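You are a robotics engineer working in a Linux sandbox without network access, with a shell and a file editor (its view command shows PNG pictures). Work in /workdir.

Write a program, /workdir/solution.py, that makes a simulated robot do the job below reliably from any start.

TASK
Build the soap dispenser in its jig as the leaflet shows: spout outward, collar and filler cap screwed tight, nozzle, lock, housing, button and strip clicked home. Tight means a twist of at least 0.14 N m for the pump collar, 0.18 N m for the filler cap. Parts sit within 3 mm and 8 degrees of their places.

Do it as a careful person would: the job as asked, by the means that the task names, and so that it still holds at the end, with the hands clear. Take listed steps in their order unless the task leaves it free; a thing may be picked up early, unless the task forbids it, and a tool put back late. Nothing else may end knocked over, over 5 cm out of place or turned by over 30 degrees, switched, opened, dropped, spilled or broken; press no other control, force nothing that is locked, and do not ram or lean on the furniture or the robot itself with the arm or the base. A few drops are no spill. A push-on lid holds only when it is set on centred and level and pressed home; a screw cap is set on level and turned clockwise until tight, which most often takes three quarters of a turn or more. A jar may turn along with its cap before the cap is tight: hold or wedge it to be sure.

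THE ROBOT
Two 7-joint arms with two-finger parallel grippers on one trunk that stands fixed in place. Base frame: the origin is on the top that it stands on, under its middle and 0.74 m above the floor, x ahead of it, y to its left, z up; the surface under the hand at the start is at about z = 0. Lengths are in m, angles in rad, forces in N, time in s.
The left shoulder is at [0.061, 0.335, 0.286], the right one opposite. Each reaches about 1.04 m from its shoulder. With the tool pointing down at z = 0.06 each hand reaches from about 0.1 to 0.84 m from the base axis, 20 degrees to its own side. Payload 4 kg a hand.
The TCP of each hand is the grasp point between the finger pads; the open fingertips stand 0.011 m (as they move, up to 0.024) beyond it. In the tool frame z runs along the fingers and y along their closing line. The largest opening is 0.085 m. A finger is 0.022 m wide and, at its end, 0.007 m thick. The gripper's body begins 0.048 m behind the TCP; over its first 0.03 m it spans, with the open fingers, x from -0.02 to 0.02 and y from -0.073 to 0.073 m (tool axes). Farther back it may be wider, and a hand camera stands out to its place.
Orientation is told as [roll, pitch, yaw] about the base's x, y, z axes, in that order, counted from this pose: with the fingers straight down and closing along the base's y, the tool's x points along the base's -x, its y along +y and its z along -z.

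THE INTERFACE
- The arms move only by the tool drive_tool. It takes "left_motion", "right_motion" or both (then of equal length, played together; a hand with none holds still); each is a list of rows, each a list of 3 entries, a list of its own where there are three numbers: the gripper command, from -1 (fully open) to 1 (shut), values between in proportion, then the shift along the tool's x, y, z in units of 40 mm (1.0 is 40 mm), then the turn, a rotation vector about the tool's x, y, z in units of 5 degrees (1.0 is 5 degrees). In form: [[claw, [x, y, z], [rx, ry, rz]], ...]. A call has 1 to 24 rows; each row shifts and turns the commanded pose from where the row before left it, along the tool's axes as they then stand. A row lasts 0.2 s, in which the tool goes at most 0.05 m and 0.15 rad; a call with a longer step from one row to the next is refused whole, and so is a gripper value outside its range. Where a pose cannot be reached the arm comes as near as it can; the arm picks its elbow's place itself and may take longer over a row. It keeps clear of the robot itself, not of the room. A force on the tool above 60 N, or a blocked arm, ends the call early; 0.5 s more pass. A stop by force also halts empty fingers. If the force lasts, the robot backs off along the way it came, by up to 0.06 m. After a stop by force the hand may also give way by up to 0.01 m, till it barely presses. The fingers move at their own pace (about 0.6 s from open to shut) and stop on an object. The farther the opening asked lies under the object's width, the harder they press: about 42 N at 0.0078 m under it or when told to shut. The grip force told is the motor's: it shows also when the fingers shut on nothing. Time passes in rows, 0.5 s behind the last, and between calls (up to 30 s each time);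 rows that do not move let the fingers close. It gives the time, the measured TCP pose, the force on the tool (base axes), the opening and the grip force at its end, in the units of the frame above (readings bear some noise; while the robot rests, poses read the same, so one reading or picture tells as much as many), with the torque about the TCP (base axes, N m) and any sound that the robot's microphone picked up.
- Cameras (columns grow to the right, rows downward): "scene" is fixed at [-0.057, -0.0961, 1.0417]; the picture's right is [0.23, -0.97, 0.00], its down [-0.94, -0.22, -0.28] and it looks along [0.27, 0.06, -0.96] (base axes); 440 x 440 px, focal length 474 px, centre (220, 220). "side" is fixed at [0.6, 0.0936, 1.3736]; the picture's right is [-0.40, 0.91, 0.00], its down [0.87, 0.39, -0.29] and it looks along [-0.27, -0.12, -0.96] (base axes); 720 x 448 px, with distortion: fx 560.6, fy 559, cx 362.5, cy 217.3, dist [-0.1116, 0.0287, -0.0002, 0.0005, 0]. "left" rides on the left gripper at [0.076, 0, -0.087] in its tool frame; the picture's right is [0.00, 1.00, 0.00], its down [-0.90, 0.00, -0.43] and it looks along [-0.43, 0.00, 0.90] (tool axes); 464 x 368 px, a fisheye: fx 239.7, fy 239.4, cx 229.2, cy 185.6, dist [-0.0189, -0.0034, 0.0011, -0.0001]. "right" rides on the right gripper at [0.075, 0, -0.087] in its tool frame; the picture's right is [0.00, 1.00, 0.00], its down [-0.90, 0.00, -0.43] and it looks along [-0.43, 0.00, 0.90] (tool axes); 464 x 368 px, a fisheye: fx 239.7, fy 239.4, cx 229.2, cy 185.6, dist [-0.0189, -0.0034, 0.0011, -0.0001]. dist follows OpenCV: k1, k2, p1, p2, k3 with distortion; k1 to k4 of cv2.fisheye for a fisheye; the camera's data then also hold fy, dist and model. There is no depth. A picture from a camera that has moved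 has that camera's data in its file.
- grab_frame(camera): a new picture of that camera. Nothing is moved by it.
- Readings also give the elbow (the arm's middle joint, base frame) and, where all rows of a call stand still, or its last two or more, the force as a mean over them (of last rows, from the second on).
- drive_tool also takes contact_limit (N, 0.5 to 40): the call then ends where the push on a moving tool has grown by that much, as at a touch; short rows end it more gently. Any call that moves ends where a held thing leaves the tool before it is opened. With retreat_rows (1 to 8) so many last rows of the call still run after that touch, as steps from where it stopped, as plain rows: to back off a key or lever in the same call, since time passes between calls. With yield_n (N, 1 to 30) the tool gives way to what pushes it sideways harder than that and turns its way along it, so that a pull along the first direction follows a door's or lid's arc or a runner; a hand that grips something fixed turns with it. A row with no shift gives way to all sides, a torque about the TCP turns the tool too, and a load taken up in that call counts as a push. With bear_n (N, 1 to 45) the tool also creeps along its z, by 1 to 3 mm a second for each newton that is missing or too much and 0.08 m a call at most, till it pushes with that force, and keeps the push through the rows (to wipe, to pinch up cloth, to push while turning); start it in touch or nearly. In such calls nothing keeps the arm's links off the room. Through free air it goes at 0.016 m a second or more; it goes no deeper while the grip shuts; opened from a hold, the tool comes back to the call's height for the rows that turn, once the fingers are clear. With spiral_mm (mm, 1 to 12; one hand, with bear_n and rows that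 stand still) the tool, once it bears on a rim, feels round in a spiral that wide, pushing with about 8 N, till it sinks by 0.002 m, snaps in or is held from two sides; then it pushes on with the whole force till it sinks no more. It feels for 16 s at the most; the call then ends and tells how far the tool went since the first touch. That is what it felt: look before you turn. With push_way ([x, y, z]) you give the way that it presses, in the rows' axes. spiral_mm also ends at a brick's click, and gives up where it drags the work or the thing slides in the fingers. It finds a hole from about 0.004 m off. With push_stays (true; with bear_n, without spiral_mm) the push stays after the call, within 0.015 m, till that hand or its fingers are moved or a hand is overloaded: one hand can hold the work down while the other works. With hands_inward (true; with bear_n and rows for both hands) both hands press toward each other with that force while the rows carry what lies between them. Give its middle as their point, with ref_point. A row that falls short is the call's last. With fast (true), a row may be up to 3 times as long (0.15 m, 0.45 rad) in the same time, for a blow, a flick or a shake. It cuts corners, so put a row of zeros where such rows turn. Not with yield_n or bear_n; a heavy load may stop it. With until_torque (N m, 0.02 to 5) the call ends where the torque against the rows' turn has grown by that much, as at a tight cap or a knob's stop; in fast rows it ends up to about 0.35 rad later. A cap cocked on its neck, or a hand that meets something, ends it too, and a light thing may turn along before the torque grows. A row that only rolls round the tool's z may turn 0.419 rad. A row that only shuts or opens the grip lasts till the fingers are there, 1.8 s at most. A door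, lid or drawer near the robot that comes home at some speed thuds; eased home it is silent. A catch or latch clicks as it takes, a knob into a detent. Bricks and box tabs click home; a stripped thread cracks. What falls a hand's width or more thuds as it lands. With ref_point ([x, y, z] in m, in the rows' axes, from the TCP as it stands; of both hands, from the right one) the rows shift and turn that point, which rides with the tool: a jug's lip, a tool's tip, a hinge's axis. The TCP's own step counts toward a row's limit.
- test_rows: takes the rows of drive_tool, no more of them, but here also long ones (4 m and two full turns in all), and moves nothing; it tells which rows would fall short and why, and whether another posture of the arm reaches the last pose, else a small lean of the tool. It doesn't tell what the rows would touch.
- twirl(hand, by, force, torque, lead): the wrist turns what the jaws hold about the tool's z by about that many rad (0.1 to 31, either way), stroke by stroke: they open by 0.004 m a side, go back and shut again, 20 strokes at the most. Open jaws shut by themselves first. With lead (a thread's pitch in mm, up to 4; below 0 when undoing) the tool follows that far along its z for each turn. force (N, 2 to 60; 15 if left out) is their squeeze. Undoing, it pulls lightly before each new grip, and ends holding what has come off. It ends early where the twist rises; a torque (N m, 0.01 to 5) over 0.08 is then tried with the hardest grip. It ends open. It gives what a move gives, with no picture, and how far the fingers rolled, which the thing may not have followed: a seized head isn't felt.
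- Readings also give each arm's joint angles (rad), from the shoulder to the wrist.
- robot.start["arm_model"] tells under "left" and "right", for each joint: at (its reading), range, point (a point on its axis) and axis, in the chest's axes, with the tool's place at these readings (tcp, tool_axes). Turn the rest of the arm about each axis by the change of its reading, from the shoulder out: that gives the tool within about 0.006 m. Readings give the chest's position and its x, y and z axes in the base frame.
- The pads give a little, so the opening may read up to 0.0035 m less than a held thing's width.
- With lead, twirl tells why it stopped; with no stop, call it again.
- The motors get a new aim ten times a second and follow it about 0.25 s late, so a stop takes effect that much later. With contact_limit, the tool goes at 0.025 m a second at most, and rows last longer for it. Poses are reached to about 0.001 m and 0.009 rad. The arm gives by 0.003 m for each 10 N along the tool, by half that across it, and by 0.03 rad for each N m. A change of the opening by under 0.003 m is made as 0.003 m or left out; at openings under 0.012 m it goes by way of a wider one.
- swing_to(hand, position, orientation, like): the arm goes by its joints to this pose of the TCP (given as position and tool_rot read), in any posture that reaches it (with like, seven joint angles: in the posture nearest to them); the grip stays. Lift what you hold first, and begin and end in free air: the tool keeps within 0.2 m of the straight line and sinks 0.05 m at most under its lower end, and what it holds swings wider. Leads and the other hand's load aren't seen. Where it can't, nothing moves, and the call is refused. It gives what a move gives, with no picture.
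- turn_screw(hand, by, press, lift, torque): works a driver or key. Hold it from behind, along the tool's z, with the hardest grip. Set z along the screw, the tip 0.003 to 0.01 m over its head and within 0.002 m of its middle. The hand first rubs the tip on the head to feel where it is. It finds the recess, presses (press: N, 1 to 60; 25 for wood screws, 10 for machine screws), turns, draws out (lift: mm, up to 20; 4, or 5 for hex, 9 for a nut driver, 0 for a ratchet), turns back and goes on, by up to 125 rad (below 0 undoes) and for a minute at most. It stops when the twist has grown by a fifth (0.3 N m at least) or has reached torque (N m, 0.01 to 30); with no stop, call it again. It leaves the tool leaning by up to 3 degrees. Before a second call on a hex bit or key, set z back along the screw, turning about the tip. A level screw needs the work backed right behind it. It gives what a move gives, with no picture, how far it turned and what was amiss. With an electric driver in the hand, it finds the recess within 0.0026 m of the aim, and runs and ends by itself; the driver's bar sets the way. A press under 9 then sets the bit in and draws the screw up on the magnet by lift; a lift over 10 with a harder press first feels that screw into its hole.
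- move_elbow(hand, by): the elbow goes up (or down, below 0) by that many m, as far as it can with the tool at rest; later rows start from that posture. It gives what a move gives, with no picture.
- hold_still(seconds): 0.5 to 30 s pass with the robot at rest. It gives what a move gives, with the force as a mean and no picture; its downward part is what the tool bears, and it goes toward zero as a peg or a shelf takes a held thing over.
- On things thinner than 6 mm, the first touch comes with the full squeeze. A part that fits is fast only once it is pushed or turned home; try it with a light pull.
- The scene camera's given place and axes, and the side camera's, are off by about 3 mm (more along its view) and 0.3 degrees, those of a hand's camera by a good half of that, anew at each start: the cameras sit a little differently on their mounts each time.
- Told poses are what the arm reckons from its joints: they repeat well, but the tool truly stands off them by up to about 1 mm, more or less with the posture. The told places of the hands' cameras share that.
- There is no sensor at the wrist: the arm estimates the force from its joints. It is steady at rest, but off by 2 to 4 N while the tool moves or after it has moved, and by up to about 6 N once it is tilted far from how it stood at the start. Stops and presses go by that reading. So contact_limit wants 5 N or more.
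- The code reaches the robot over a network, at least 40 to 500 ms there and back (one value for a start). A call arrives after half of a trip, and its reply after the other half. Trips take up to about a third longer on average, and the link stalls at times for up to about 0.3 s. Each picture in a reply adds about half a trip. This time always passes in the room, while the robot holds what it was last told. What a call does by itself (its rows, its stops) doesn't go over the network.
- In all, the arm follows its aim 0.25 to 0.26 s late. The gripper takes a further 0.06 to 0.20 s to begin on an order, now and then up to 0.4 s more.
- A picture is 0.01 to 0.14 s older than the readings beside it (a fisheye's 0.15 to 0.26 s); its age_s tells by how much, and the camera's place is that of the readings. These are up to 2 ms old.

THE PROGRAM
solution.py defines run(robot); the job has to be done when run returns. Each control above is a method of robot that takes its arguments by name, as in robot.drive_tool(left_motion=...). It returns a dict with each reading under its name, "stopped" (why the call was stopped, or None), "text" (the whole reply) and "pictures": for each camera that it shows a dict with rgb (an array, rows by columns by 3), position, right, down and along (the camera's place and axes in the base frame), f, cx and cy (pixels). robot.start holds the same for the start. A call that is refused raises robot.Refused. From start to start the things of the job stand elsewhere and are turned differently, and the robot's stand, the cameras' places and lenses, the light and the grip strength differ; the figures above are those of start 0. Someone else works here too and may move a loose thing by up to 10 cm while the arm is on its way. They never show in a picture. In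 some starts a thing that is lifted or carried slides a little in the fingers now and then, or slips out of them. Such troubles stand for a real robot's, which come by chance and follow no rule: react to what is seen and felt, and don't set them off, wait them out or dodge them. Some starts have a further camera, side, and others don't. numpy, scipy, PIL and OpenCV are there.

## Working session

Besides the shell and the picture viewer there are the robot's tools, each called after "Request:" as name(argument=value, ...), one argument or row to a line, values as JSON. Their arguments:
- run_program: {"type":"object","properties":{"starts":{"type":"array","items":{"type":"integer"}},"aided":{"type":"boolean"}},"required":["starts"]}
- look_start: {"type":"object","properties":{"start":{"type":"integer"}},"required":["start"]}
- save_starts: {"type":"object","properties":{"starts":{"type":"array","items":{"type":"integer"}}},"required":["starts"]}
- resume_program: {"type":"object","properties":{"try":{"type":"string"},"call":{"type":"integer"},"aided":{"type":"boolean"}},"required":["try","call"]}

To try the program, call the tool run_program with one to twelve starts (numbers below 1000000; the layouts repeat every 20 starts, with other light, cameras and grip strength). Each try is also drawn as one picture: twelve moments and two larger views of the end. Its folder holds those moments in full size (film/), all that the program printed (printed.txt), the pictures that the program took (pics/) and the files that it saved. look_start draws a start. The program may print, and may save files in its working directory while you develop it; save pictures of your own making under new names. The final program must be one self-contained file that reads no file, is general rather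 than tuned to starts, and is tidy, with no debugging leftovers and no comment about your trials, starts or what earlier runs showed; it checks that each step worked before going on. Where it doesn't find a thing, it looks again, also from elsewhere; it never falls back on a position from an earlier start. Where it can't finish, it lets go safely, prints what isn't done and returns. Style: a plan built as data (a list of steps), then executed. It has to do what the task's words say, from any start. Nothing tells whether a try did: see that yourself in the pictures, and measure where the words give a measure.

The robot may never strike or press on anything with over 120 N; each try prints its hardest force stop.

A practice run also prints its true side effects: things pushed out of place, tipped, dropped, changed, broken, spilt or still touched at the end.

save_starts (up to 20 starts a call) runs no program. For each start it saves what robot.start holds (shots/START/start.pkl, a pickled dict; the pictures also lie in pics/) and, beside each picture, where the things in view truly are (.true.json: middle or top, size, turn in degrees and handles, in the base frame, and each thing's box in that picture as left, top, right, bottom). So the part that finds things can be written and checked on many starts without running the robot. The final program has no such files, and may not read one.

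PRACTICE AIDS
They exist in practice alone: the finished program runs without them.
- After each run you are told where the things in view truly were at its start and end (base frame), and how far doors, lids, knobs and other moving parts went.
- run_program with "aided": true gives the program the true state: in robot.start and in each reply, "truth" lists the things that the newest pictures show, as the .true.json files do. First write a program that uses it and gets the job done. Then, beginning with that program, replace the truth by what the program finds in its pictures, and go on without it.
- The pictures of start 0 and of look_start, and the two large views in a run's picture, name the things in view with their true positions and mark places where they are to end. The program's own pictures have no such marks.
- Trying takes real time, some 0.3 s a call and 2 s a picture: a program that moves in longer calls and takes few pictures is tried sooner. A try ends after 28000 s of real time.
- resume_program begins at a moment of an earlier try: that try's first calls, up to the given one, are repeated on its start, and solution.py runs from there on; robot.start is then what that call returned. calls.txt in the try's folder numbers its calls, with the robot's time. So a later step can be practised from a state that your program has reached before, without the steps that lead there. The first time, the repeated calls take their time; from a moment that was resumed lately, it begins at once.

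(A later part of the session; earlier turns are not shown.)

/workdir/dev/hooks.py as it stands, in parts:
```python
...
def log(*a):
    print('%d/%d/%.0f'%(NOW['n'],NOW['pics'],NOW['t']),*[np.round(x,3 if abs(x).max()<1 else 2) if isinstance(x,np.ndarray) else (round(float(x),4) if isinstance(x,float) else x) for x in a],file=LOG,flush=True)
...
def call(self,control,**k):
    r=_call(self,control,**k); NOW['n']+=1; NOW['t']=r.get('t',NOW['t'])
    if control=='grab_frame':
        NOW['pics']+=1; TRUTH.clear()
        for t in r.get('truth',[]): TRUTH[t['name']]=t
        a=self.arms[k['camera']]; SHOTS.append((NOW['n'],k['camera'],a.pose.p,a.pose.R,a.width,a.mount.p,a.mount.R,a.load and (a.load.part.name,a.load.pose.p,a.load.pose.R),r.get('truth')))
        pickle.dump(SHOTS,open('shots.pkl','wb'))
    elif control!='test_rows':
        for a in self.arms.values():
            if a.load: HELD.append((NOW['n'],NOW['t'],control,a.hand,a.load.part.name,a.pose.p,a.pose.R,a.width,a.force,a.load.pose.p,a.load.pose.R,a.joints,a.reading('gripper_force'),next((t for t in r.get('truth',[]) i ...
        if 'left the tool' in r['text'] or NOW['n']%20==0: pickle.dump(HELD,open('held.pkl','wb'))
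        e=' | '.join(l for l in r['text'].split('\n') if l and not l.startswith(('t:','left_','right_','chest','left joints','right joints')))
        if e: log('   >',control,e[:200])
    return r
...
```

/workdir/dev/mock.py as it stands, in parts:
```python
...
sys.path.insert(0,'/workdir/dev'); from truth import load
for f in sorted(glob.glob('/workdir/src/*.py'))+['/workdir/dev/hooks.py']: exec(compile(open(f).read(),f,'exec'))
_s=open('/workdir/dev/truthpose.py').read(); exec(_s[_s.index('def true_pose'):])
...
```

```bash
cd /workdir && cat > dev/lg.sh <<'E'
#!/bin/bash
# lg.sh run from to : log lines between call numbers, travel lines shortened
awk -F/ -v a=$2 -v b=$3 '$1>=a && $1<=b' /workdir/runs/$1/log.txt | sed -E 's/  +/ /g; s/\[ /[/g' | { if [ -z "$4" ]; then sed -E 's/(travel .*\] -?[0-9.]+) \[.*/\1/'; else cat; fi; } | cut -c1-${W:-230}
E
chmod +x dev/lg.sh; echo "== 5"; dev/lg.sh 023_start5 100 180; echo "== 14"; dev/lg.sh 023_start14 100 215 | grep -v travel
```

```text
== 5
100/22/190 in place [0.504 0.705 0. ] 0.0 sup 0.7674 51 ERR [1.4 -0.7 0. ] tilt 0/0 yaw -0
100/22/190 travel right swing 13 z 0.13 0.16 [0.197 0.03 0.16 ] 180.0
104/23/199 travel right swing 16 z 0.16 0.13 [0.166 -0.118 0.11 ] -70.0
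108/24/212 inspect lock barrel [1.4 1.31 0.92] ERR [1.3 0.5 0.1] tilt 86/86 yaw 0
108/24/212 pick lock barrel right moving [0.156 -0.047 0.031] -159.877 20.0 0.0277
109/24/220 travel right swing 14 z 0.13 0.13 [0.156 -0.047 0.09 ] -159.877
114/24/231 width 0.0164 0.0197 0.1 [-0.343 -0.091 -0.673]
116/24/234 TROUBLE lock barrel the fingers did not close on it as expected
120/24/238 travel right rows 6 z 0.13 0.11 [0.098 -0.105 0.11 ] -129.877
123/25/248 inspect lock barrel [1.02 1.02 0.55] ERR [-1.1 1.6 0.1] tilt 86/86 yaw 0
123/25/248 travel right swing 18 z 0.13 0.43 [0.48 -0.41 0.43] -90.0
125/25/263 travel left swing 20 z 0.4298 0.115 [0.131 -0.072 0.11 ] -0.0
129/26/270 inspect filler cap [1.39] ERR [-0.9 0.5 0. ] tilt 0/0 yaw 0
129/26/270 pick filler cap left moving [0.058 -0.081 0.027] 90.0 20.0 0.0517
130/26/278 travel left swing 13 z 0.13 0.33 [0.27 0.12 0.33] 90.0
132/26/283 travel left swing 11 z 0.33 0.13 [0.058 -0.081 0.089] 90.0
136/26/293 width 0.036 0.0357 18.2 [0.331 0.944 0.439]
137/26/294 travel left swing 19 z 0.13 0.13 [0.353 0.225 0.043] 120.0
149/26/311 14:13.9[-0.5,-0.1](-1,-0,2) 12:12.4[0.5,0.0](-1,0,0) 10:10.7[0.2,0.5](-1,-1,0) 8:8.4[0.1,0.5](1,-0,1) 6:6.0[-0.2,0.4](0,-1,0) 4:4.9[0.1,0.4](0,-0,1) 2:2.8[-0.2,0.7](0,-2,0) 0:0.8[-0.1,0.3](1,-0,1) -2:0.3[0.1,0.1](0,-0,4
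152/26/315 travel left swing 20 z 0.13 0.13 [0.163 -0.158 0.11 ] -15.0
157/27/332 inspect front strip [1.8] ERR [-1.2 0.2 -0.5] tilt 0/0 yaw -0
157/27/332 pick front strip left moving [0.094 -0.139 0.018] 76.9626 0.0 0.085
158/27/341 travel left swing 14 z 0.115 0.115 [0.094 -0.139 0.08 ] 76.9626
163/27/354 width 0.0721 0.072 18.6 [0.048 0.137 -0.039]
164/27/356 travel left swing 23 z 0.13 0.13 [0.45 0.23 0.034] 150.0
165/27/357 > drive_tool stopped in row 4 (left hand): the held thing left the tool; the commanded pose is now the measured one
165/27/357 TROUBLE lock barrel it slipped in the fingers
168/27/361 TROUBLE lock barrel the fingers cannot get at it
170/27/365 TROUBLE lock barrel the fingers cannot get at it
172/27/369 TROUBLE lock barrel the fingers cannot get at it
174/27/374 travel left swing 24 z 0.1304 0.43 [0.48 0.41 0.43] 90.0
== 14
100/22/216 in place [0.014 -0.013 0. ] 0.0 sup 0.6016 66 ERR [1. 1.7 0. ] tilt 0/0 yaw 0
109/24/249 inspect lock barrel [1.28 1.24 0.6 ] ERR [-0.4 0.1 0.1] tilt 86/86 yaw 0
109/24/249 pick lock barrel left moving [0.422 0.273 0.03 ] 73.4383 35.0 0.0357
115/24/272 width 0.0195 0.0197 16.9 [-0.209 -0.014 -0.428]
127/24/301 14:14.0[0.5,0.5](0,1,-1) 12:11.6[0.5,0.4](-0,-1,-1) 10:10.4[0.5,0.4](-0,-1,-2) 8:8.3[0.6,0.4](0,-0,-0) 6:6.8[0.6,0.3](2,-2,-0) 4:4.2[0.7,0.4](1,-2,-0) 2:1.7[-0.1,0.2](2,-2,-0) 0:1.3[-0.0,0.1](0,-2,2) 
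135/25/320 inspect lock barrel [0.588 0.547 0.502] ERR [-3.2 -5.9 -0. ] tilt 0/0 yaw 0
135/25/320 pick lock barrel left [0.506 0.257 0.047] 90.0 0.0 0.0357
140/25/329 width 0.0192 0.0197 30.8 [-0.121 0.097 -0.378]
140/25/329 before ERR [-3.2 -5.9 -0. ] tilt 0/0 yaw -0
142/26/330 held [-0.474 -0.113 -0.593 -0. ] sup 0.1686 115 spread [0.322 0.13 0.473 0.001]
149/27/340 slide [0.269 0.26 0.27 0.269 0.267 0.245 0.226 0.224 0.229 0.247 0.248 0.205 0.168 0.158 0.169]
149/27/340 beside 0.002 0.2695 ERR [-0.6 -5.2 0.3] tilt 2/0 yaw -0
149/27/340 plate [-1.61 -0.82 0.25] -0.0502 sup 0.6834 281 spread [0.3 0.19 0.27 2.69]
155/28/346 plate [0.543 0.746 0.661] -0.1362 sup 0.4978 281 spread [0.13 0.13 0.17 1.25]
155/28/346 again [0.373 0.747 0. ] pose [-0.517 0.696 0.093] ERR [-0.2 -4.4 0.7] tilt 2/0 yaw -0
161/28/355 16:15.4[0.3,-0.2](1,1,1) 13:12.5[0.5,-0.3](1,-0,2) 10:12.5[0.6,-0.4](-0,0,6) 7:12.2[0.8,-1.6](-1,-1,10) 4:11.5[1.0,-2.4](-2,-2,15) 
166/28/363 11:11.9[0.3,-1.7](-0,-3,1) 8:11.9[0.4,-1.8](-2,-2,7) 5:11.8[0.5,-1.9](-2,-1,13) 
171/28/370 12:11.7[-0.1,-0.3](-0,-0,5) 9:11.6[0.1,-0.6](-1,0,8) 6:11.3[0.5,-1.9](-2,-2,12) 
176/28/378 11:11.5[-0.1,-1.1](-2,-3,3) 8:11.8[0.2,-1.3](-3,-2,8) 5:11.3[0.1,-1.9](-5,-1,14) 
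181/28/386 11:11.7[0.8,-1.1](-1,-1,3) 8:11.7[0.9,-1.1](-2,-1,8) 5:11.6[1.2,-1.5](-4,-0,13) 
186/28/393 12:11.7[-0.1,-1.6](-1,-2,3) 9:11.8[-0.0,-1.6](-3,-1,9) 6:11.7[0.3,-1.9](-4,-1,14) 
191/28/401 12:11.8[-0.1,-0.4](0,1,6) 9:11.2[0.4,-1.6](-1,2,10) 6:10.7[1.2,-3.0](-1,1,14) 
197/28/410 11:10.8[-0.7,-1.0](-3,0,9) 8:10.5[-0.1,-2.5](-3,-1,14) 5:9.4[0.7,-4.4](-2,-4,14) 4:9.1[0.7,-5.0](-2,-4,14) 
205/28/421 2:7.4[0.8,-2.3](-1,-6,15) 0:6.1[1.2,-3.0](-0,-6,15) -2:4.6[1.4,-3.6](3,-7,16) -4:3.1[0.2,-3.3](3,-8,16) -6:0.7[0.3,-3.5](3,-8,15) -8:-0.0[-0.3,-4.1](3,-9,18) -10:-1.6[-0.3,-5.4](1,-8,19) -12:-3.7[-0.3,-5.9](3,-8,20) 
```

```bash
cd /workdir && echo "== 14"; W=200 dev/lg.sh 023_start14 205 250 | grep -v travel| head -8; echo "== 6"; W=170 dev/lg.sh 023_start6 100 600 | grep -E "inspect|pick|width|TROUBLE|>|held|NO WAY" | head -90
```

```text
== 14
205/28/421 2:7.4[0.8,-2.3](-1,-6,15) 0:6.1[1.2,-3.0](-0,-6,15) -2:4.6[1.4,-3.6](3,-7,16) -4:3.1[0.2,-3.3](3,-8,16) -6:0.7[0.3,-3.5](3,-8,15) -8:-0.0[-0.3,-4.1](3,-9,18) -10:-1.6[-0.3,-5.4](1,-8,19) -1
220/28/444 21:16.0[-1.0,0.3](2,1,-0) 19:13.5[0.2,-0.1](1,-0,-0) 17:11.8[0.3,-0.1](1,-0,0) 15:9.7[0.1,-0.2](0,0,0) 13:7.5[0.1,-0.1](1,0,1) 11:5.7[0.4,-0.2](1,1,2) 9:3.9[-0.4,0.0](1,-0,-0) 7:1.1[0.2,0.9
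225/29/449 in place [-0.633 -0.739 0. ] 0.0 sup 0.583 48 ERR [6.7 79.6 21. ] tilt 86/0 yaw -0
233/31/466 inspect soap nozzle [1.26 0.99 0.97 0.51 0.46 0.38] ERR [-0.3 1.1 0.2] tilt 90/90 yaw 1
233/31/466 pick soap nozzle left moving [0.557 0.449 0.025] -163.9309 0.0 0.0424
238/31/477 width 0.0264 0.0264 17.5 [-0.163 0.265 -0.084]
== 6
132/25/305 inspect lock barrel [1.26 1.15 0.57] ERR [-0.6 -0.6 0.1] tilt 86/86 yaw 0
132/25/305 pick lock barrel left moving [0.265 0.182 0.028] 23.1597 0.0 0.048
137/25/320 width 0.0329 0.032 17.1 [-0.302 -0.454 0.082]
160/26/362 inspect lock barrel [1.24 1.18 0.69] ERR [-2.9 0.5 0.1] tilt 86/86 yaw -0
165/27/386 inspect lock barrel [1.25 1.18 0.64] ERR [-0.9 0.3 0.1] tilt 86/86 yaw 0
170/28/409 inspect lock barrel [1.31 1.28 0.65] ERR [-2.1 0.8 0.1] tilt 86/86 yaw 0
175/29/432 inspect lock barrel [1.29 1.24 0.77] ERR [-1. -0.5 0.1] tilt 86/86 yaw -0
180/30/456 inspect lock barrel [1.3 1.22 0.67] ERR [-2.3 0.7 0.1] tilt 86/86 yaw 0
185/31/480 inspect lock barrel [1.26 1.2 0.75] ERR [-0.5 -0.2 0.1] tilt 86/86 yaw 0
190/32/503 inspect lock barrel [1.31 1.21 0.6 ] ERR [-2. 0.8 0.1] tilt 86/86 yaw 0
190/32/503 pick lock barrel right moving [0.281 0.192 0.031] -62.5703 20.0 0.0357
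195/32/517 width 0.0196 0.0197 17.7 [0.142 0.213 -0.473]
210/32/547 TROUBLE lock barrel it could not be made ready
219/33/570 inspect lock barrel [0.807 0.564 0.549] ERR [-0.8 -1. -0. ] tilt 0/0 yaw -0
219/33/570 pick lock barrel left [0.39 0.239 0.047] 90.0 0.0 0.0357
224/33/578 width 0.0196 0.0197 30.6 [-0.475 0.334 -0.478]
226/34/580 held [-0.849 -0.248 -0.135 -0. ] sup 0.3207 117 spread [0.298 0.082 0.437 0.001]
249/36/611 > drive_tool heard: snap
264/39/643 inspect soap nozzle [1.25 1.05 0.85 0.7 0.64 0.62] ERR [-0.6 -0.5 0.2] tilt 90/90 yaw -0
264/39/643 pick soap nozzle left moving [0.288 0.249 0.027] 70.5918 35.0 0.0424
270/39/659 width 0.0264 0.0264 17.3 [0.183 0.001 -0.564]
272/39/664 NO WAY swing_to was refused: it found no way there; nothing moved
275/39/673 > swing_to the left upper arm leant on something, up to 53 N | hardest press of base, trunk or arm so far: 47 N | stops so far: 1 | stopped (left hand): the ar
275/39/673 TROUBLE soap nozzle the left arm was stopped: stopped (left hand): the arm was blocked (upper arm on something outside); the commanded pose is now the measured
276/39/677 > hold_still the left upper arm leant on something, up to 47 N | hardest press of base, trunk or arm so far: 47 N | stops so far: 1
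277/39/678 > drive_tool the left upper arm leant on something, up to 52 N | hardest press of base, trunk or arm so far: 47 N | stops so far: 2 | stopped in row 1 (left ha
278/39/679 > hold_still the left upper arm leant on something, up to 39 N | hardest press of base, trunk or arm so far: 47 N | stops so far: 2
279/39/686 > swing_to the left upper arm leant on something, up to 40 N | hardest press of base, trunk or arm so far: 47 N | stops so far: 2
281/39/690 > drive_tool hardest press of base, trunk or arm so far: 47 N | stops so far: 2
282/39/697 > swing_to hardest press of base, trunk or arm so far: 47 N | stops so far: 2
283/39/698 > hold_still hardest press of base, trunk or arm so far: 47 N | stops so far: 2
286/40/702 > drive_tool hardest press of base, trunk or arm so far: 47 N | stops so far: 2
287/40/703 > hold_still hardest press of base, trunk or arm so far: 47 N | stops so far: 2
289/41/707 > swing_to hardest press of base, trunk or arm so far: 47 N | stops so far: 2
290/41/709 > hold_still hardest press of base, trunk or arm so far: 47 N | stops so far: 2
293/42/713 > drive_tool hardest press of base, trunk or arm so far: 47 N | stops so far: 2
294/42/714 > hold_still hardest press of base, trunk or arm so far: 47 N | stops so far: 2
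296/43/724 > swing_to hardest press of base, trunk or arm so far: 47 N | stops so far: 2
297/43/729 > swing_to hardest press of base, trunk or arm so far: 47 N | stops so far: 2
298/43/730 > hold_still hardest press of base, trunk or arm so far: 47 N | stops so far: 2
301/44/734 > drive_tool hardest press of base, trunk or arm so far: 47 N | stops so far: 2
302/44/736 > hold_still hardest press of base, trunk or arm so far: 47 N | stops so far: 2
305/45/740 > drive_tool hardest press of base, trunk or arm so far: 47 N | stops so far: 2
306/45/741 > hold_still hardest press of base, trunk or arm so far: 47 N | stops so far: 2
308/46/745 > swing_to hardest press of base, trunk or arm so far: 47 N | stops so far: 2
309/46/746 > hold_still hardest press of base, trunk or arm so far: 47 N | stops so far: 2
311/47/755 > swing_to hardest press of base, trunk or arm so far: 47 N | stops so far: 2
312/47/761 > swing_to hardest press of base, trunk or arm so far: 47 N | stops so far: 2
313/47/762 > hold_still hardest press of base, trunk or arm so far: 47 N | stops so far: 2
316/48/766 > drive_tool hardest press of base, trunk or arm so far: 47 N | stops so far: 2
317/48/767 > hold_still hardest press of base, trunk or arm so far: 47 N | stops so far: 2
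319/49/772 > swing_to hardest press of base, trunk or arm so far: 47 N | stops so far: 2
320/49/773 > hold_still hardest press of base, trunk or arm so far: 47 N | stops so far: 2
323/50/777 > drive_tool hardest press of base, trunk or arm so far: 47 N | stops so far: 2
324/50/778 > hold_still hardest press of base, trunk or arm so far: 47 N | stops so far: 2
326/51/786 > swing_to hardest press of base, trunk or arm so far: 47 N | stops so far: 2
327/51/792 > swing_to hardest press of base, trunk or arm so far: 47 N | stops so far: 2
328/51/794 > hold_still hardest press of base, trunk or arm so far: 47 N | stops so far: 2
331/52/798 > drive_tool hardest press of base, trunk or arm so far: 47 N | stops so far: 2
332/52/799 > hold_still hardest press of base, trunk or arm so far: 47 N | stops so far: 2
335/53/803 > drive_tool hardest press of base, trunk or arm so far: 47 N | stops so far: 2
336/53/804 > hold_still hardest press of base, trunk or arm so far: 47 N | stops so far: 2
339/54/808 > drive_tool hardest press of base, trunk or arm so far: 47 N | stops so far: 2
340/54/810 > hold_still hardest press of base, trunk or arm so far: 47 N | stops so far: 2
342/55/819 > swing_to hardest press of base, trunk or arm so far: 47 N | stops so far: 2
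343/55/820 > hold_still hardest press of base, trunk or arm so far: 47 N | stops so far: 2
344/56/820 inspect soap nozzle [0.886 0.563 0.541 0.289 -0.056 -0.058] ERR [59.5 36.2 -154.5] tilt 54/0 yaw 113
344/56/820 pick soap nozzle left moving [0.111 0.219 0.034] -30.8043 35.0 0.0424
345/56/824 > drive_tool heard: thud | hardest press of base, trunk or arm so far: 47 N | stops so far: 2
346/56/838 > swing_to hardest press of base, trunk or arm so far: 47 N | stops so far: 2
347/56/840 > drive_tool hardest press of base, trunk or arm so far: 47 N | stops so far: 2
348/56/843 > drive_tool hardest press of base, trunk or arm so far: 47 N | stops so far: 2
349/56/844 > drive_tool hardest press of base, trunk or arm so far: 47 N | stops so far: 2
349/56/844 width 0.0232 0.0264 0.1 [-0.582 0.536 0.562]
350/56/846 > drive_tool hardest press of base, trunk or arm so far: 47 N | stops so far: 2
351/56/848 > drive_tool hardest press of base, trunk or arm so far: 47 N | stops so far: 2
351/56/848 TROUBLE soap nozzle the fingers did not close on it as expected
352/56/850 > hold_still hardest press of base, trunk or arm so far: 47 N | stops so far: 2
353/56/851 > drive_tool hardest press of base, trunk or arm so far: 47 N | stops so far: 2
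354/56/852 > hold_still hardest press of base, trunk or arm so far: 47 N | stops so far: 2
355/56/856 > swing_to hardest press of base, trunk or arm so far: 47 N | stops so far: 2
356/56/858 > hold_still hardest press of base, trunk or arm so far: 47 N | stops so far: 2
357/57/858 inspect soap nozzle [1.27 1.03 0.96 0.93 0.77 0.37] ERR [0.5 0.4 0.2] tilt 90/90 yaw -1
358/57/868 > swing_to hardest press of base, trunk or arm so far: 47 N | stops so far: 2
362/57/880 > swing_to hardest press of base, trunk or arm so far: 47 N | stops so far: 2
363/57/881 > drive_tool hardest press of base, trunk or arm so far: 47 N | stops so far: 2
364/57/882 > hold_still hardest press of base, trunk or arm so far: 47 N | stops so far: 2
365/58/882 inspect soap nozzle [1.26 1.03 0.74 0.72 0.46 0.41] ERR [-0.5 -0.2 0.2] tilt 90/90 yaw 1
365/58/882 pick soap nozzle left moving [0.082 0.25 0.027] 115.9315 35.0 0.0424
366/58/886 > drive_tool hardest press of base, trunk or arm so far: 47 N | stops so far: 2
```

```bash
cd /workdir && python3 - <<'E'
def sub(f,a,b):
    s=open(f).read(); assert s.count(a)==1,(f,a,s.count(a)); open(f,'w').write(s.replace(a,b))
sub('dev/hooks.py',"'left joints','right joints')","'left joints','right joints','hardest press','stops so far')")
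sub('dev/lg.sh',"/workdir/runs/$1/log.txt |","/workdir/runs/$1/log.txt | sed -E 's/( \\| )?hardest press of base.*stops so far: [0-9]+//' | grep -vE '> [a-z_]+ *$' |")
E
W=200 dev/lg.sh 023_start6 264 282 1; W=170 dev/lg.sh 023_start6 440 600 | grep -E "inspect|pick|width|TROUBLE|>|held|NO WAY" | head -12;  echo == 16; W=200 dev/lg.sh 023_start16 100 215 1 | grep -E "inspect|pick|width|TROUBLE|>|held|NO WAY|travel" | head -20;
```

```text
264/39/643 inspect soap nozzle [1.25 1.05 0.85 0.7 0.64 0.62] ERR [-0.6 -0.5 0.2] tilt 90/90 yaw -0
264/39/643 pick soap nozzle left moving [0.288 0.249 0.027] 70.5918 35.0 0.0424
265/39/646 travel left swing 9 z 0.13 0.13 [0.288 0.249 0.09 ] 70.5918 [0.01 0.24 -0. 2.39 -0. 0.51 1.91] [0.97 0.42 0. 2.3 0.62 0.92 0.43]
270/39/659 width 0.0264 0.0264 17.3 [0.183 0.001 -0.564]
271/39/660 travel left swing 36 z 0.25 0.25 [0.532 0.271 0.041] 150.0 [1.02 0.68 0.07 2.34 0.78 0.65 0.2 ] [0.73 0.61 1.41 2.36 -1.8 1.33 2.27]
272/39/664 NO WAY swing_to was refused: it found no way there; nothing moved
273/39/664 travel left rows 7 z 0.25 0.33 [0.27 0.12 0.33] 90.0 [0.91 0.14 -0.06 2.12 0.5 1.32 0.7 ] [0.79 -0.02 -0. 1.81 -0. 1.36 0.79]
274/39/666 travel left swing 28 z 0.33 0.1 [0.532 0.271 0.041] 150.0 [0.78 -0.02 0. 1.81 -0. 1.35 0.79] [-0.26 0.76 0. 2.47 0.74 -1.03 0.08]
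275/39/673 > swing_to the left upper arm leant on something, up to 53 N | stopped (left hand): the arm was blocked (upper arm on something outside); the 
275/39/673 TROUBLE soap nozzle the left arm was stopped: stopped (left hand): the arm was blocked (upper arm on something outside); the commanded pose is now the measured one
276/39/677 > hold_still the left upper arm leant on something, up to 47 N
277/39/678 > drive_tool the left upper arm leant on something, up to 52 N | stopped in row 1 (left hand): the arm was blocked (upper arm on something outsi
278/39/679 > hold_still the left upper arm leant on something, up to 39 N
278/39/679 travel left swing 19 z 0.1278 0.33 [0.27 0.12 0.33] 90.0 [-0.76 0.76 -0.99 2.04 0.65 0.28 0.34] [0.79 -0.02 -0. 1.81 -0. 1.36 0.79]
279/39/686 > swing_to the left upper arm leant on something, up to 40 N
280/39/686 travel left rows 16 z 0.33 0.43 [0.48 0.41 0.43] 90.0 [0.55 -0.02 -0.22 1.8 -0. 1.36 0.79] [-0.19 0.28 0. 1.13 -0. 1.73 1.76]
281/39/690 travel right swing 13 z 0.43 0.33 [0.4 -0.25 0.33] 180.0 [-0.19 0.28 0. 1.13 0. 1.73 1.76] [0.23 0.1 0. 1.68 -0. 1.36 -0.23]
444/65/1062 width 0.0499 0.0499 17.6 [0.069 -0.269 0.259]
501/75/1187 inspect pump body [0.628] ERR [-275.7 132.7 -0.3] tilt 0/0 yaw 14
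501/75/1187 pick pump body right [0.084 0.147 0.039] -71.8746 0.0 0.0499
507/75/1199 width 0.0244 0.0339 0.0 [0.02 -0.022 0.165]
509/75/1203 TROUBLE pump body the fingers did not close on it as expected
516/76/1210 inspect pump body [0.67] ERR [-276.2 134.3 -0.3] tilt 0/0 yaw 19
516/76/1210 pick pump body right [0.084 0.148 0.039] -67.0391 0.0 0.0499
521/76/1218 width 0.024 0.0339 0.0 [0.017 0.887 -0.335]
523/76/1222 TROUBLE pump body the fingers did not close on it as expected
530/77/1230 inspect pump body [0.644] ERR [-276.5 132.8 -0.2] tilt 0/0 yaw 15
530/77/1230 pick pump body right [0.084 0.147 0.039] -70.689 0.0 0.0499
535/77/1238 width 0.024 0.0339 0.1 [-0.847 0.167 0.165]
== 16
101/22/180 travel right swing 13 z 0.13 0.16 [0.347 -0.02 0.16 ] 180.0 [0.61 0.54 0. 1.83 -0. 0.77 0.97] [0.82 0.44 -0. 1.81 0. 0.89 -0.82]
105/23/188 travel right swing 14 z 0.16 0.43 [0.48 -0.41 0.43] -90.0 [0.82 0.44 0. 1.82 0. 0.89 -0.82] [-0.19 0.28 0. 1.13 -0. 1.73 1.76]
106/23/203 travel left swing 22 z 0.43 0.115 [0.531 -0.086 0.11 ] -110.0 [-0.21 0.28 -0.02 1.13 0. 1.73 1.75] [0.72 0.92 0. 1.02 -0. 1.2 -1.95]
110/24/217 inspect lock barrel [1.24 1.15 0.7 ] ERR [0.3 0.8 0.1] tilt 86/86 yaw 0
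110/24/217 pick lock barrel left moving [0.559 -0.009 0.031] -113.7748 20.0 0.0357
112/24/227 travel left rows 4 z 0.11 0.0905 [0.559 -0.009 0.09 ] -113.7748 [0.74 0.93 0.03 1.02 -0.02 1.19 -1.93] [0.42 0.89 0. 1.25 -0.41 1.04 -1.36]
115/24/235 width 0.0196 0.0197 18.2 [-0.379 -0.335 -0.173]
116/24/237 travel left swing 29 z 0.13 0.13 [0.33 0.181 0.047] 90.0 [0.31 0.96 -0.22 1.26 -0.22 0.93 -1.46] [0.13 1.04 0.84 2.34 -1.21 1.78 -2.85]
117/24/238 NO WAY swing_to was refused: it found no way there; nothing moved
117/24/238 travel left swing 23 z 0.13 0.33 [0.27 0.12 0.33] 90.0 [0.32 0.86 -0.2 1.2 -0.22 1.09 -1.51] [0.79 -0.02 -0. 1.81 -0. 1.36 0.79]
118/24/246 travel left swing 47 z 0.33 0.115 [0.33 0.181 0.047] 90.0 [0.68 -0.02 -0.09 1.81 -0. 1.36 0.79] [0.12 1.08 0.81 2.34 -1.23 1.77 -2.82]
118/24/246 NO WAY swing_to was refused: it found no way there; nothing moved
118/24/246 TROUBLE lock barrel there is no clear way for the left hand
119/24/248 travel left swing 29 z 0.3301 0.115 [0.32 0.242 0.047] -120.0 [0.68 -0.02 -0.09 1.81 -0. 1.36 0.79] [0.66 1.08 -0.81 2.17 1.03 1.76 2.82]
119/24/248 NO WAY swing_to was refused: it found no way there; nothing moved
120/24/248 travel left rows 2 z 0.3301 0.33 [0.27 0.12 0.33] 90.0 [0.68 -0.02 -0.09 1.81 -0. 1.36 0.79] [0.79 -0.02 -0. 1.81 -0. 1.36 0.79]
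121/24/250 travel left swing 29 z 0.33 0.115 [0.32 0.242 0.047] -120.0 [0.68 -0.02 -0.09 1.81 -0. 1.36 0.79] [0.66 1.08 -0.81 2.17 1.03 1.76 2.82]
121/24/250 NO WAY swing_to was refused: it found no way there; nothing moved
123/24/251 travel left rows 16 z 0.33 0.43 [0.48 0.41 0.43] 90.0 [0.68 -0.02 -0.09 1.81 -0. 1.36 0.79] [-0.19 0.28 0. 1.13 -0. 1.73 1.76]
124/24/255 travel right swing 13 z 0.4298 0.33 [0.4 -0.25 0.33] 180.0 [-0.23 0.28 -0.05 1.13 0.01 1.73 1.75] [0.23 0.1 0. 1.68 -0. 1.36 -0.23]
```

```bash
cd /workdir && for s in 9 15; do echo == $s; grep -A22 "inspect soap nozzle" runs/023_start$s/log.txt | grep -E "inspect soap n|pick soap n|width|held|before|beside|again|in place|CLICK" | sed -E 's/  +/ /g' | cut -c1-220 | tail -9; done; echo == 57; W=150 dev/lg.sh 023_start57 100 700 | grep -E "inspect (lock|pump col)|pick|TROUBLE|NO WAY" | head -28
```

```text
== 9
211/33/431 inspect soap nozzle [1.52 0.78 0.74 0.65 0.22 0.12] ERR [-0.1 0.6 -0.5] tilt 0/0 yaw -1
211/33/431 pick soap nozzle left [0.323 0.23 0.036] 12.1837 0.0 0.0308
216/33/438 width 0.0148 0.0148 30.9 [-0.195 -0.302 0.104]
216/33/438 before ERR [-0.1 0.3 -0.5] tilt 0/0 yaw -1
218/34/439 held [-0.056 0.557 0.504 -0. ] sup 0.5472 58 spread [0.324 0.089 0.431 0.001]
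224/35/449 beside 0.0 0.167 ERR [ 1.4 -0.2 -0.3] tilt 0/0 yaw -18
230/36/454 again [ 1.21 -0.17 0. ] pose [0.045 0.416 0.297] ERR [ 1.4 -0.2 -0.2] tilt 0/0 yaw -18
239/36/465 0:3.6[-0.2,0.0](-1,1,11) -2:2.9[0.1,-0.2](-0,1,14) -4:-0.7[-0.2,0.0](1,0,12) CLICK
246/37/472 in place [-0.773 0.766 -0. ] -1.1592 sup 0.6406 33 ERR [1.6 0.2 0.5] tilt 0/0 yaw -17
== 15
234/33/456 inspect soap nozzle [0.98 0.772 0.738 0.643 0.255 0.1 ] ERR [-0.6 -1.5 -0.5] tilt 0/0 yaw -9
234/33/456 pick soap nozzle left [0.545 0.383 0.036] -56.4182 0.0 0.0308
239/33/463 width 0.015 0.0148 37.0 [ 0.005 -0.178 0.404]
239/33/463 before ERR [-0.7 -1.6 -0.5] tilt 0/0 yaw -9
241/34/464 held [-0.13 -0.126 0.434 -0. ] sup 0.2393 61 spread [0.321 0.139 0.461 0.001]
247/35/481 beside 0.001 0.3445 ERR [ 2.4 -0.5 1.5] tilt 0/0 yaw -11
253/36/486 again [ 0.713 -0.035 0. ] pose [-0.355 -0.258 0.167] ERR [ 1.6 -0.5 0.7] tilt 0/0 yaw -11
261/36/498 0:4.8[0.0,0.2](-1,1,14) -2:1.1[0.2,0.1](0,0,9) CLICK
268/37/504 in place [ 0.109 0.379 -0. ] 0.1906 sup 0.5187 39 ERR [ 1.6 -0.3 0.5] tilt 1/0 yaw -11
== 57
108/24/200 inspect lock barrel [1.2 1.19 0.67] ERR [3.9 -0.7 0.1] tilt 86/86 yaw -0
108/24/200 pick lock barrel right moving [0.513 -0.152 0.03 ] -141.4378 35.0 0.0357
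116/24/225 NO WAY swing_to was refused: it found no way there; nothing moved
116/24/225 NO WAY swing_to was refused: it found no way there; nothing moved
116/24/225 TROUBLE lock barrel there is no clear way for the right hand
119/24/229 NO WAY swing_to was refused: it found no way there; nothing moved
119/24/229 NO WAY swing_to was refused: it found no way there; nothing moved
119/24/229 NO WAY swing_to was refused: it found no way there; nothing moved
119/24/229 NO WAY swing_to was refused: it found no way there; nothing moved
119/24/229 NO WAY swing_to was refused: it found no way there; nothing moved
119/24/229 NO WAY swing_to was refused: it found no way there; nothing moved
119/24/229 NO WAY swing_to was refused: it found no way there; nothing moved
119/24/229 NO WAY swing_to was refused: it found no way there; nothing moved
119/24/229 NO WAY swing_to was refused: it found no way there; nothing moved
119/24/229 NO WAY swing_to was refused: it found no way there; nothing moved
119/24/229 NO WAY swing_to was refused: it found no way there; nothing moved
119/24/229 NO WAY swing_to was refused: it found no way there; nothing moved
119/24/229 TROUBLE lock barrel there is no clear way for the right hand
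141/25/274 inspect lock barrel [0.836 0.449 0.381] ERR [3.1 -0.1 -0. ] tilt 0/0 yaw -0
141/25/274 pick lock barrel right [0.571 -0.162 0.047] -90.0 0.0 0.0357
187/31/345 pick soap nozzle left moving [0.596 0.394 0.026] -89.3925 45.0 0.0424
214/32/394 pick soap nozzle left [0.568 0.407 0.036] -76.6729 0.0 0.0308
256/38/454 pick pump body left [0.514 0.116 0.039] 83.2175 0.0 0.0499
299/44/509 pick check valve left [0.37 0.471 0.039] 90.0 0.0 0.0241
341/50/563 pick pump spring left [0.537 0.032 0.039] 90.0 0.0 0.0319
383/56/617 pick blue piston left [0.478 0.329 0.05 ] 90.0 0.0 0.0241
427/62/676 inspect pump collar [1.36] ERR [1.9 0.8 0. ] tilt 0/0 yaw 0
433/63/703 inspect pump collar [1.46] ERR [-0.6 0.2 0. ] tilt 0/0 yaw 0
```

```bash
cd /workdir && cat > /tmp/sw.py <<'E'
import re,glob,numpy as np
np.set_printoptions(suppress=True,precision=2,linewidth=200)
n=0
for f in sorted(glob.glob('runs/02[23]_start*/log.txt')):
    L=open(f).read().split('\n')
    for i,l in enumerate(L):
        if ' travel ' in l:
            a=re.findall(r'\[([^\]]*)\]',l); g,q0,q1=[np.array(x.split(),float) for x in a]
            bad='NO WAY' in L[i+1] or 'leant' in L[i+1]; n+=1
            odd=abs(q1[2])>0.1 or q1[5]<0.3 or abs(q1[4])>1.2
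            if bad or (odd and 'swing' in l): print(f[5:16],l.split()[2][0],l.split()[3],'BAD' if bad else '   ',q0,q1)
print(n)
E
python3 /tmp/sw.py | awk '{k=$1" "$(NF-6)" "$(NF-5); if(!s[k]++) print}' | cut -c1-150 | head -50
```

```text
022_start20 l swing     [ 0.16  0.87  0.01  1.67 -0.26  1.19 -0.24] [ 1.18  0.88  0.46  1.83  0.32  1.22 -2.54]
022_start20 l swing     [ 0.24  0.41  0.03  2.09 -0.02  0.64 -2.82] [ 0.56  0.97  0.43  1.46 -0.05  1.69 -2.75]
022_start20 l swing     [ 0.6   0.25 -0.03  2.37  0.02  0.52 -1.17] [-0.34  0.37 -0.98  2.27  0.48  0.71  2.84]
022_start20 l swing     [-0.04  0.72 -0.05  2.14 -0.79  0.75 -0.39] [ 1.2   0.81  0.49  1.82  0.33  1.29 -2.5 ]
022_start25 r swing     [ 0.76  0.79 -0.21  1.9  -0.23  0.98  2.71] [1.39 1.27 0.37 0.54 0.34 1.93 0.95]
022_start25 l swing     [ 1.13  0.26 -0.02  2.09  0.01  0.79 -1.16] [ 0.12  0.35 -1.04  2.32  0.48  0.7   2.33]
022_start25 r swing     [1.34 0.91 0.03 1.56 0.91 0.76 1.08] [ 1.04  0.79  0.    1.96  0.01 -0.56 -0.01]
022_start25 l swing     [-0.21  0.28 -0.02  1.13  0.    1.73  1.76] [ 0.64  0.56  0.65  1.85 -0.43  0.87 -2.6 ]
022_start25 l swing     [ 0.64  0.58  0.64  1.89 -0.47  0.82 -2.56] [-0.43  0.46 -0.79  2.08  0.46  0.78  2.75]
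022_start25 r swing     [ 1.42  0.53 -0.03  1.85  0.02  0.76  1.16] [ 0.9   0.64 -1.17  1.53  0.6   1.37 -0.55]
022_start25 l swing     [ 0.74 -0.1  -0.04  2.47 -0.01  0.77 -2.69] [ 1.54  0.5   0.75  2.35 -0.07  0.97 -2.6 ]
022_start25 l swing     [-0.09  0.2   0.05  2.47 -0.03  0.48 -2.45] [ 0.73  0.38  0.98  2.38 -0.09  0.8  -2.3 ]
022_start25 l swing     [ 1.28  1.11 -0.02  0.62  0.02  1.4   2.81] [ 1.12  0.67 -0.57  1.88  1.48  0.64  1.34]
022_start25 l swing     [ 0.79 -0.03  0.    1.81  0.    1.35  0.78] [ 1.02  0.54 -0.67  1.9   0.44  0.85  2.8 ]
022_start25 l swing     [ 1.36  0.53 -0.07  1.87  0.06  0.75  1.94] [ 1.19  0.68 -0.54  1.51  0.21  1.37 -0.45]
023_start13 r swing     [ 0.82  0.44 -0.02  2.03  0.02  0.67  0.72] [-0.35  0.79 -1.08  2.39  0.53 -0.06  0.64]
023_start13 r swing BAD [-0.13  0.97 -0.73  2.39  0.56 -0.33  0.79] [ 0.3   0.51  0.    2.21 -0.96  0.88 -0.54]
023_start13 l swing     [0.8  0.7  0.08 2.24 1.   0.65 0.35] [-0.37  1.01 -0.42  1.37 -0.09  1.68  2.62]
023_start13 l swing     [ 0.22 -0.19 -0.02  2.45 -0.01  0.88 -2.59] [ 1.07  0.48  0.77  2.4  -0.05  0.93 -2.58]
023_start13 l swing BAD [ 0.91  0.75  0.6   2.47 -0.25  0.61 -2.44] [-0.37  0.73 -0.53  1.82  0.26  1.31  2.83]
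023_start13 l swing     [ 0.89 -0.03  0.1   1.81  0.    1.36  0.78] [-0.36  0.75 -0.52  1.83  0.27  1.28  2.83]
023_start14 l swing     [0.66 0.73 0.04 2.07 0.84 0.76 0.49] [ 1.83  0.55  1.57  2.12  0.31  0.46 -1.19]
023_start14 l swing BAD [-0.36  1.07  0.1   1.13 -0.47  1.46 -0.52] [ 1.05  0.69  0.56  2.22  0.58  0.93 -2.57]
023_start14 l swing BAD [ 0.66 -0.02 -0.12  1.8  -0.    1.36  0.79] [ 0.99  0.83  0.48  2.23  0.6   0.82 -2.69]
023_start14 l swing     [ 0.66 -0.02 -0.12  1.8  -0.    1.36  0.79] [ 0.28  0.91 -0.45  1.83 -0.23  1.25  2.59]
023_start14 l swing     [ 0.72  0.35  0.01  1.95 -0.    0.84 -0.7 ] [-1.07  0.38 -0.96  2.43  0.17  0.89  2.57]
023_start15 r swing BAD [ 0.66  0.85 -0.02  1.95 -0.03  1.13 -0.04] [-1.14  0.74 -1.15  2.42 -0.1   0.44  1.74]
023_start15 r swing     [ 0.74 -0.02 -0.05  1.81  0.    1.36  0.78] [-1.1   0.78 -1.1   2.44 -0.07  0.38  1.75]
023_start15 l swing     [-0.7   0.68 -0.08  2.38 -1.35  0.57 -0.14] [ 0.71  0.77  0.52  2.45 -0.6  -0.74 -0.36]
023_start16 l swing BAD [ 0.31  0.96 -0.22  1.26 -0.22  0.93 -1.46] [ 0.13  1.04  0.84  2.34 -1.21  1.78 -2.85]
023_start16 l swing BAD [ 0.68 -0.02 -0.09  1.81 -0.    1.36  0.79] [ 0.12  1.08  0.81  2.34 -1.23  1.77 -2.82]
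023_start16 l swing BAD [ 0.68 -0.02 -0.09  1.81 -0.    1.36  0.79] [ 0.66  1.08 -0.81  2.17  1.03  1.76  2.82]
023_start16 r swing     [ 0.17  0.33  0.02  2.24 -0.01  0.57  0.04] [-0.32  0.54 -0.68  1.91  0.44  0.85  2.69]
023_start16 l swing BAD [ 0.61 -0.02 -0.17  1.8  -0.    1.36  0.8 ] [ 0.64  1.08 -0.81  2.23  1.04  1.74  2.78]
023_start19 l swing BAD [ 0.4   1.24 -0.29  0.75 -0.32  1.34  1.93] [ 1.19  1.3  -0.    0.5   0.87  1.53  1.3 ]
023_start19 l swing BAD [1.42 0.68 0.09 2.39 0.99 0.6  0.17] [-0.23  0.87 -0.46  1.86 -0.26  1.25  2.58]
023_start19 l swing     [ 0.84 -0.03  0.06  1.81 -0.    1.36  0.79] [-0.22  0.9  -0.45  1.86 -0.25  1.22  2.59]
023_start27 l swing     [ 1.25  0.83 -0.01  2.08  0.55  0.98  0.17] [-0.66  0.83 -1.03  2.37 -0.14  0.5   1.95]
023_start27 r swing     [-0.21  0.28 -0.02  1.13  0.    1.72  1.75] [-0.28  0.54 -0.62  1.4   0.32  1.29  2.78]
023_start40 l swing     [ 0.15  0.87  0.    1.67 -0.26  1.19 -0.25] [ 1.18  0.88  0.46  1.82  0.32  1.23 -2.54]
023_start40 l swing     [-0.9  -0.46  0.    2.1   0.    1.49  0.91] [ 0.38 -0.45 -0.3   2.08 -0.13  1.49 -0.65]
023_start40 r swing     [-0.12 -0.04  0.11  2.49  0.    0.7   2.49] [-1.03  0.5  -0.75  2.35 -0.01  0.94  2.54]
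023_start5/ l swing     [ 0.85 -0.03  0.07  1.82  0.    1.35  0.79] [ 1.27  0.74 -0.52  1.54  0.3   1.31 -0.29]
023_start5/ l swing     [ 1.35  0.66 -0.02  1.6   0.02  0.88  2.03] [ 1.13  0.66 -0.57  1.71  0.43  0.9  -0.08]
023_start57 r swing     [ 0.32  0.55 -0.    1.82  0.    0.77  0.37] [ 0.21  0.39 -0.    2.21 -1.67  0.26  2.06]
023_start57 r swing BAD [ 0.45  0.7   0.33  2.29 -2.28  0.6   2.65] [-0.23  0.7  -0.    2.09 -1.1   1.01 -0.41]
023_start57 r swing BAD [ 0.35  0.49  0.19  2.26 -1.99  0.38  2.38] [ 0.79 -0.02 -0.    1.81 -0.    1.36  0.79]
023_start57 r swing BAD [ 0.32  0.45  0.14  2.24 -1.88  0.34  2.27] [ 1.    0.72  0.55  2.33 -0.32 -0.58  2.78]
023_start57 r swing BAD [ 0.32  0.45  0.14  2.24 -1.88  0.34  2.27] [ 0.23  0.1   0.    1.68 -0.    1.36 -0.23]
023_start57 r swing BAD [ 0.32  0.45  0.14  2.24 -1.88  0.34  2.27] [ 0.79 -0.5  -0.    2.12 -0.    1.52 -0.79]awk: cmd. line:1: (FILENAME=- FNR=98) fatal: attempt to access field -5
```

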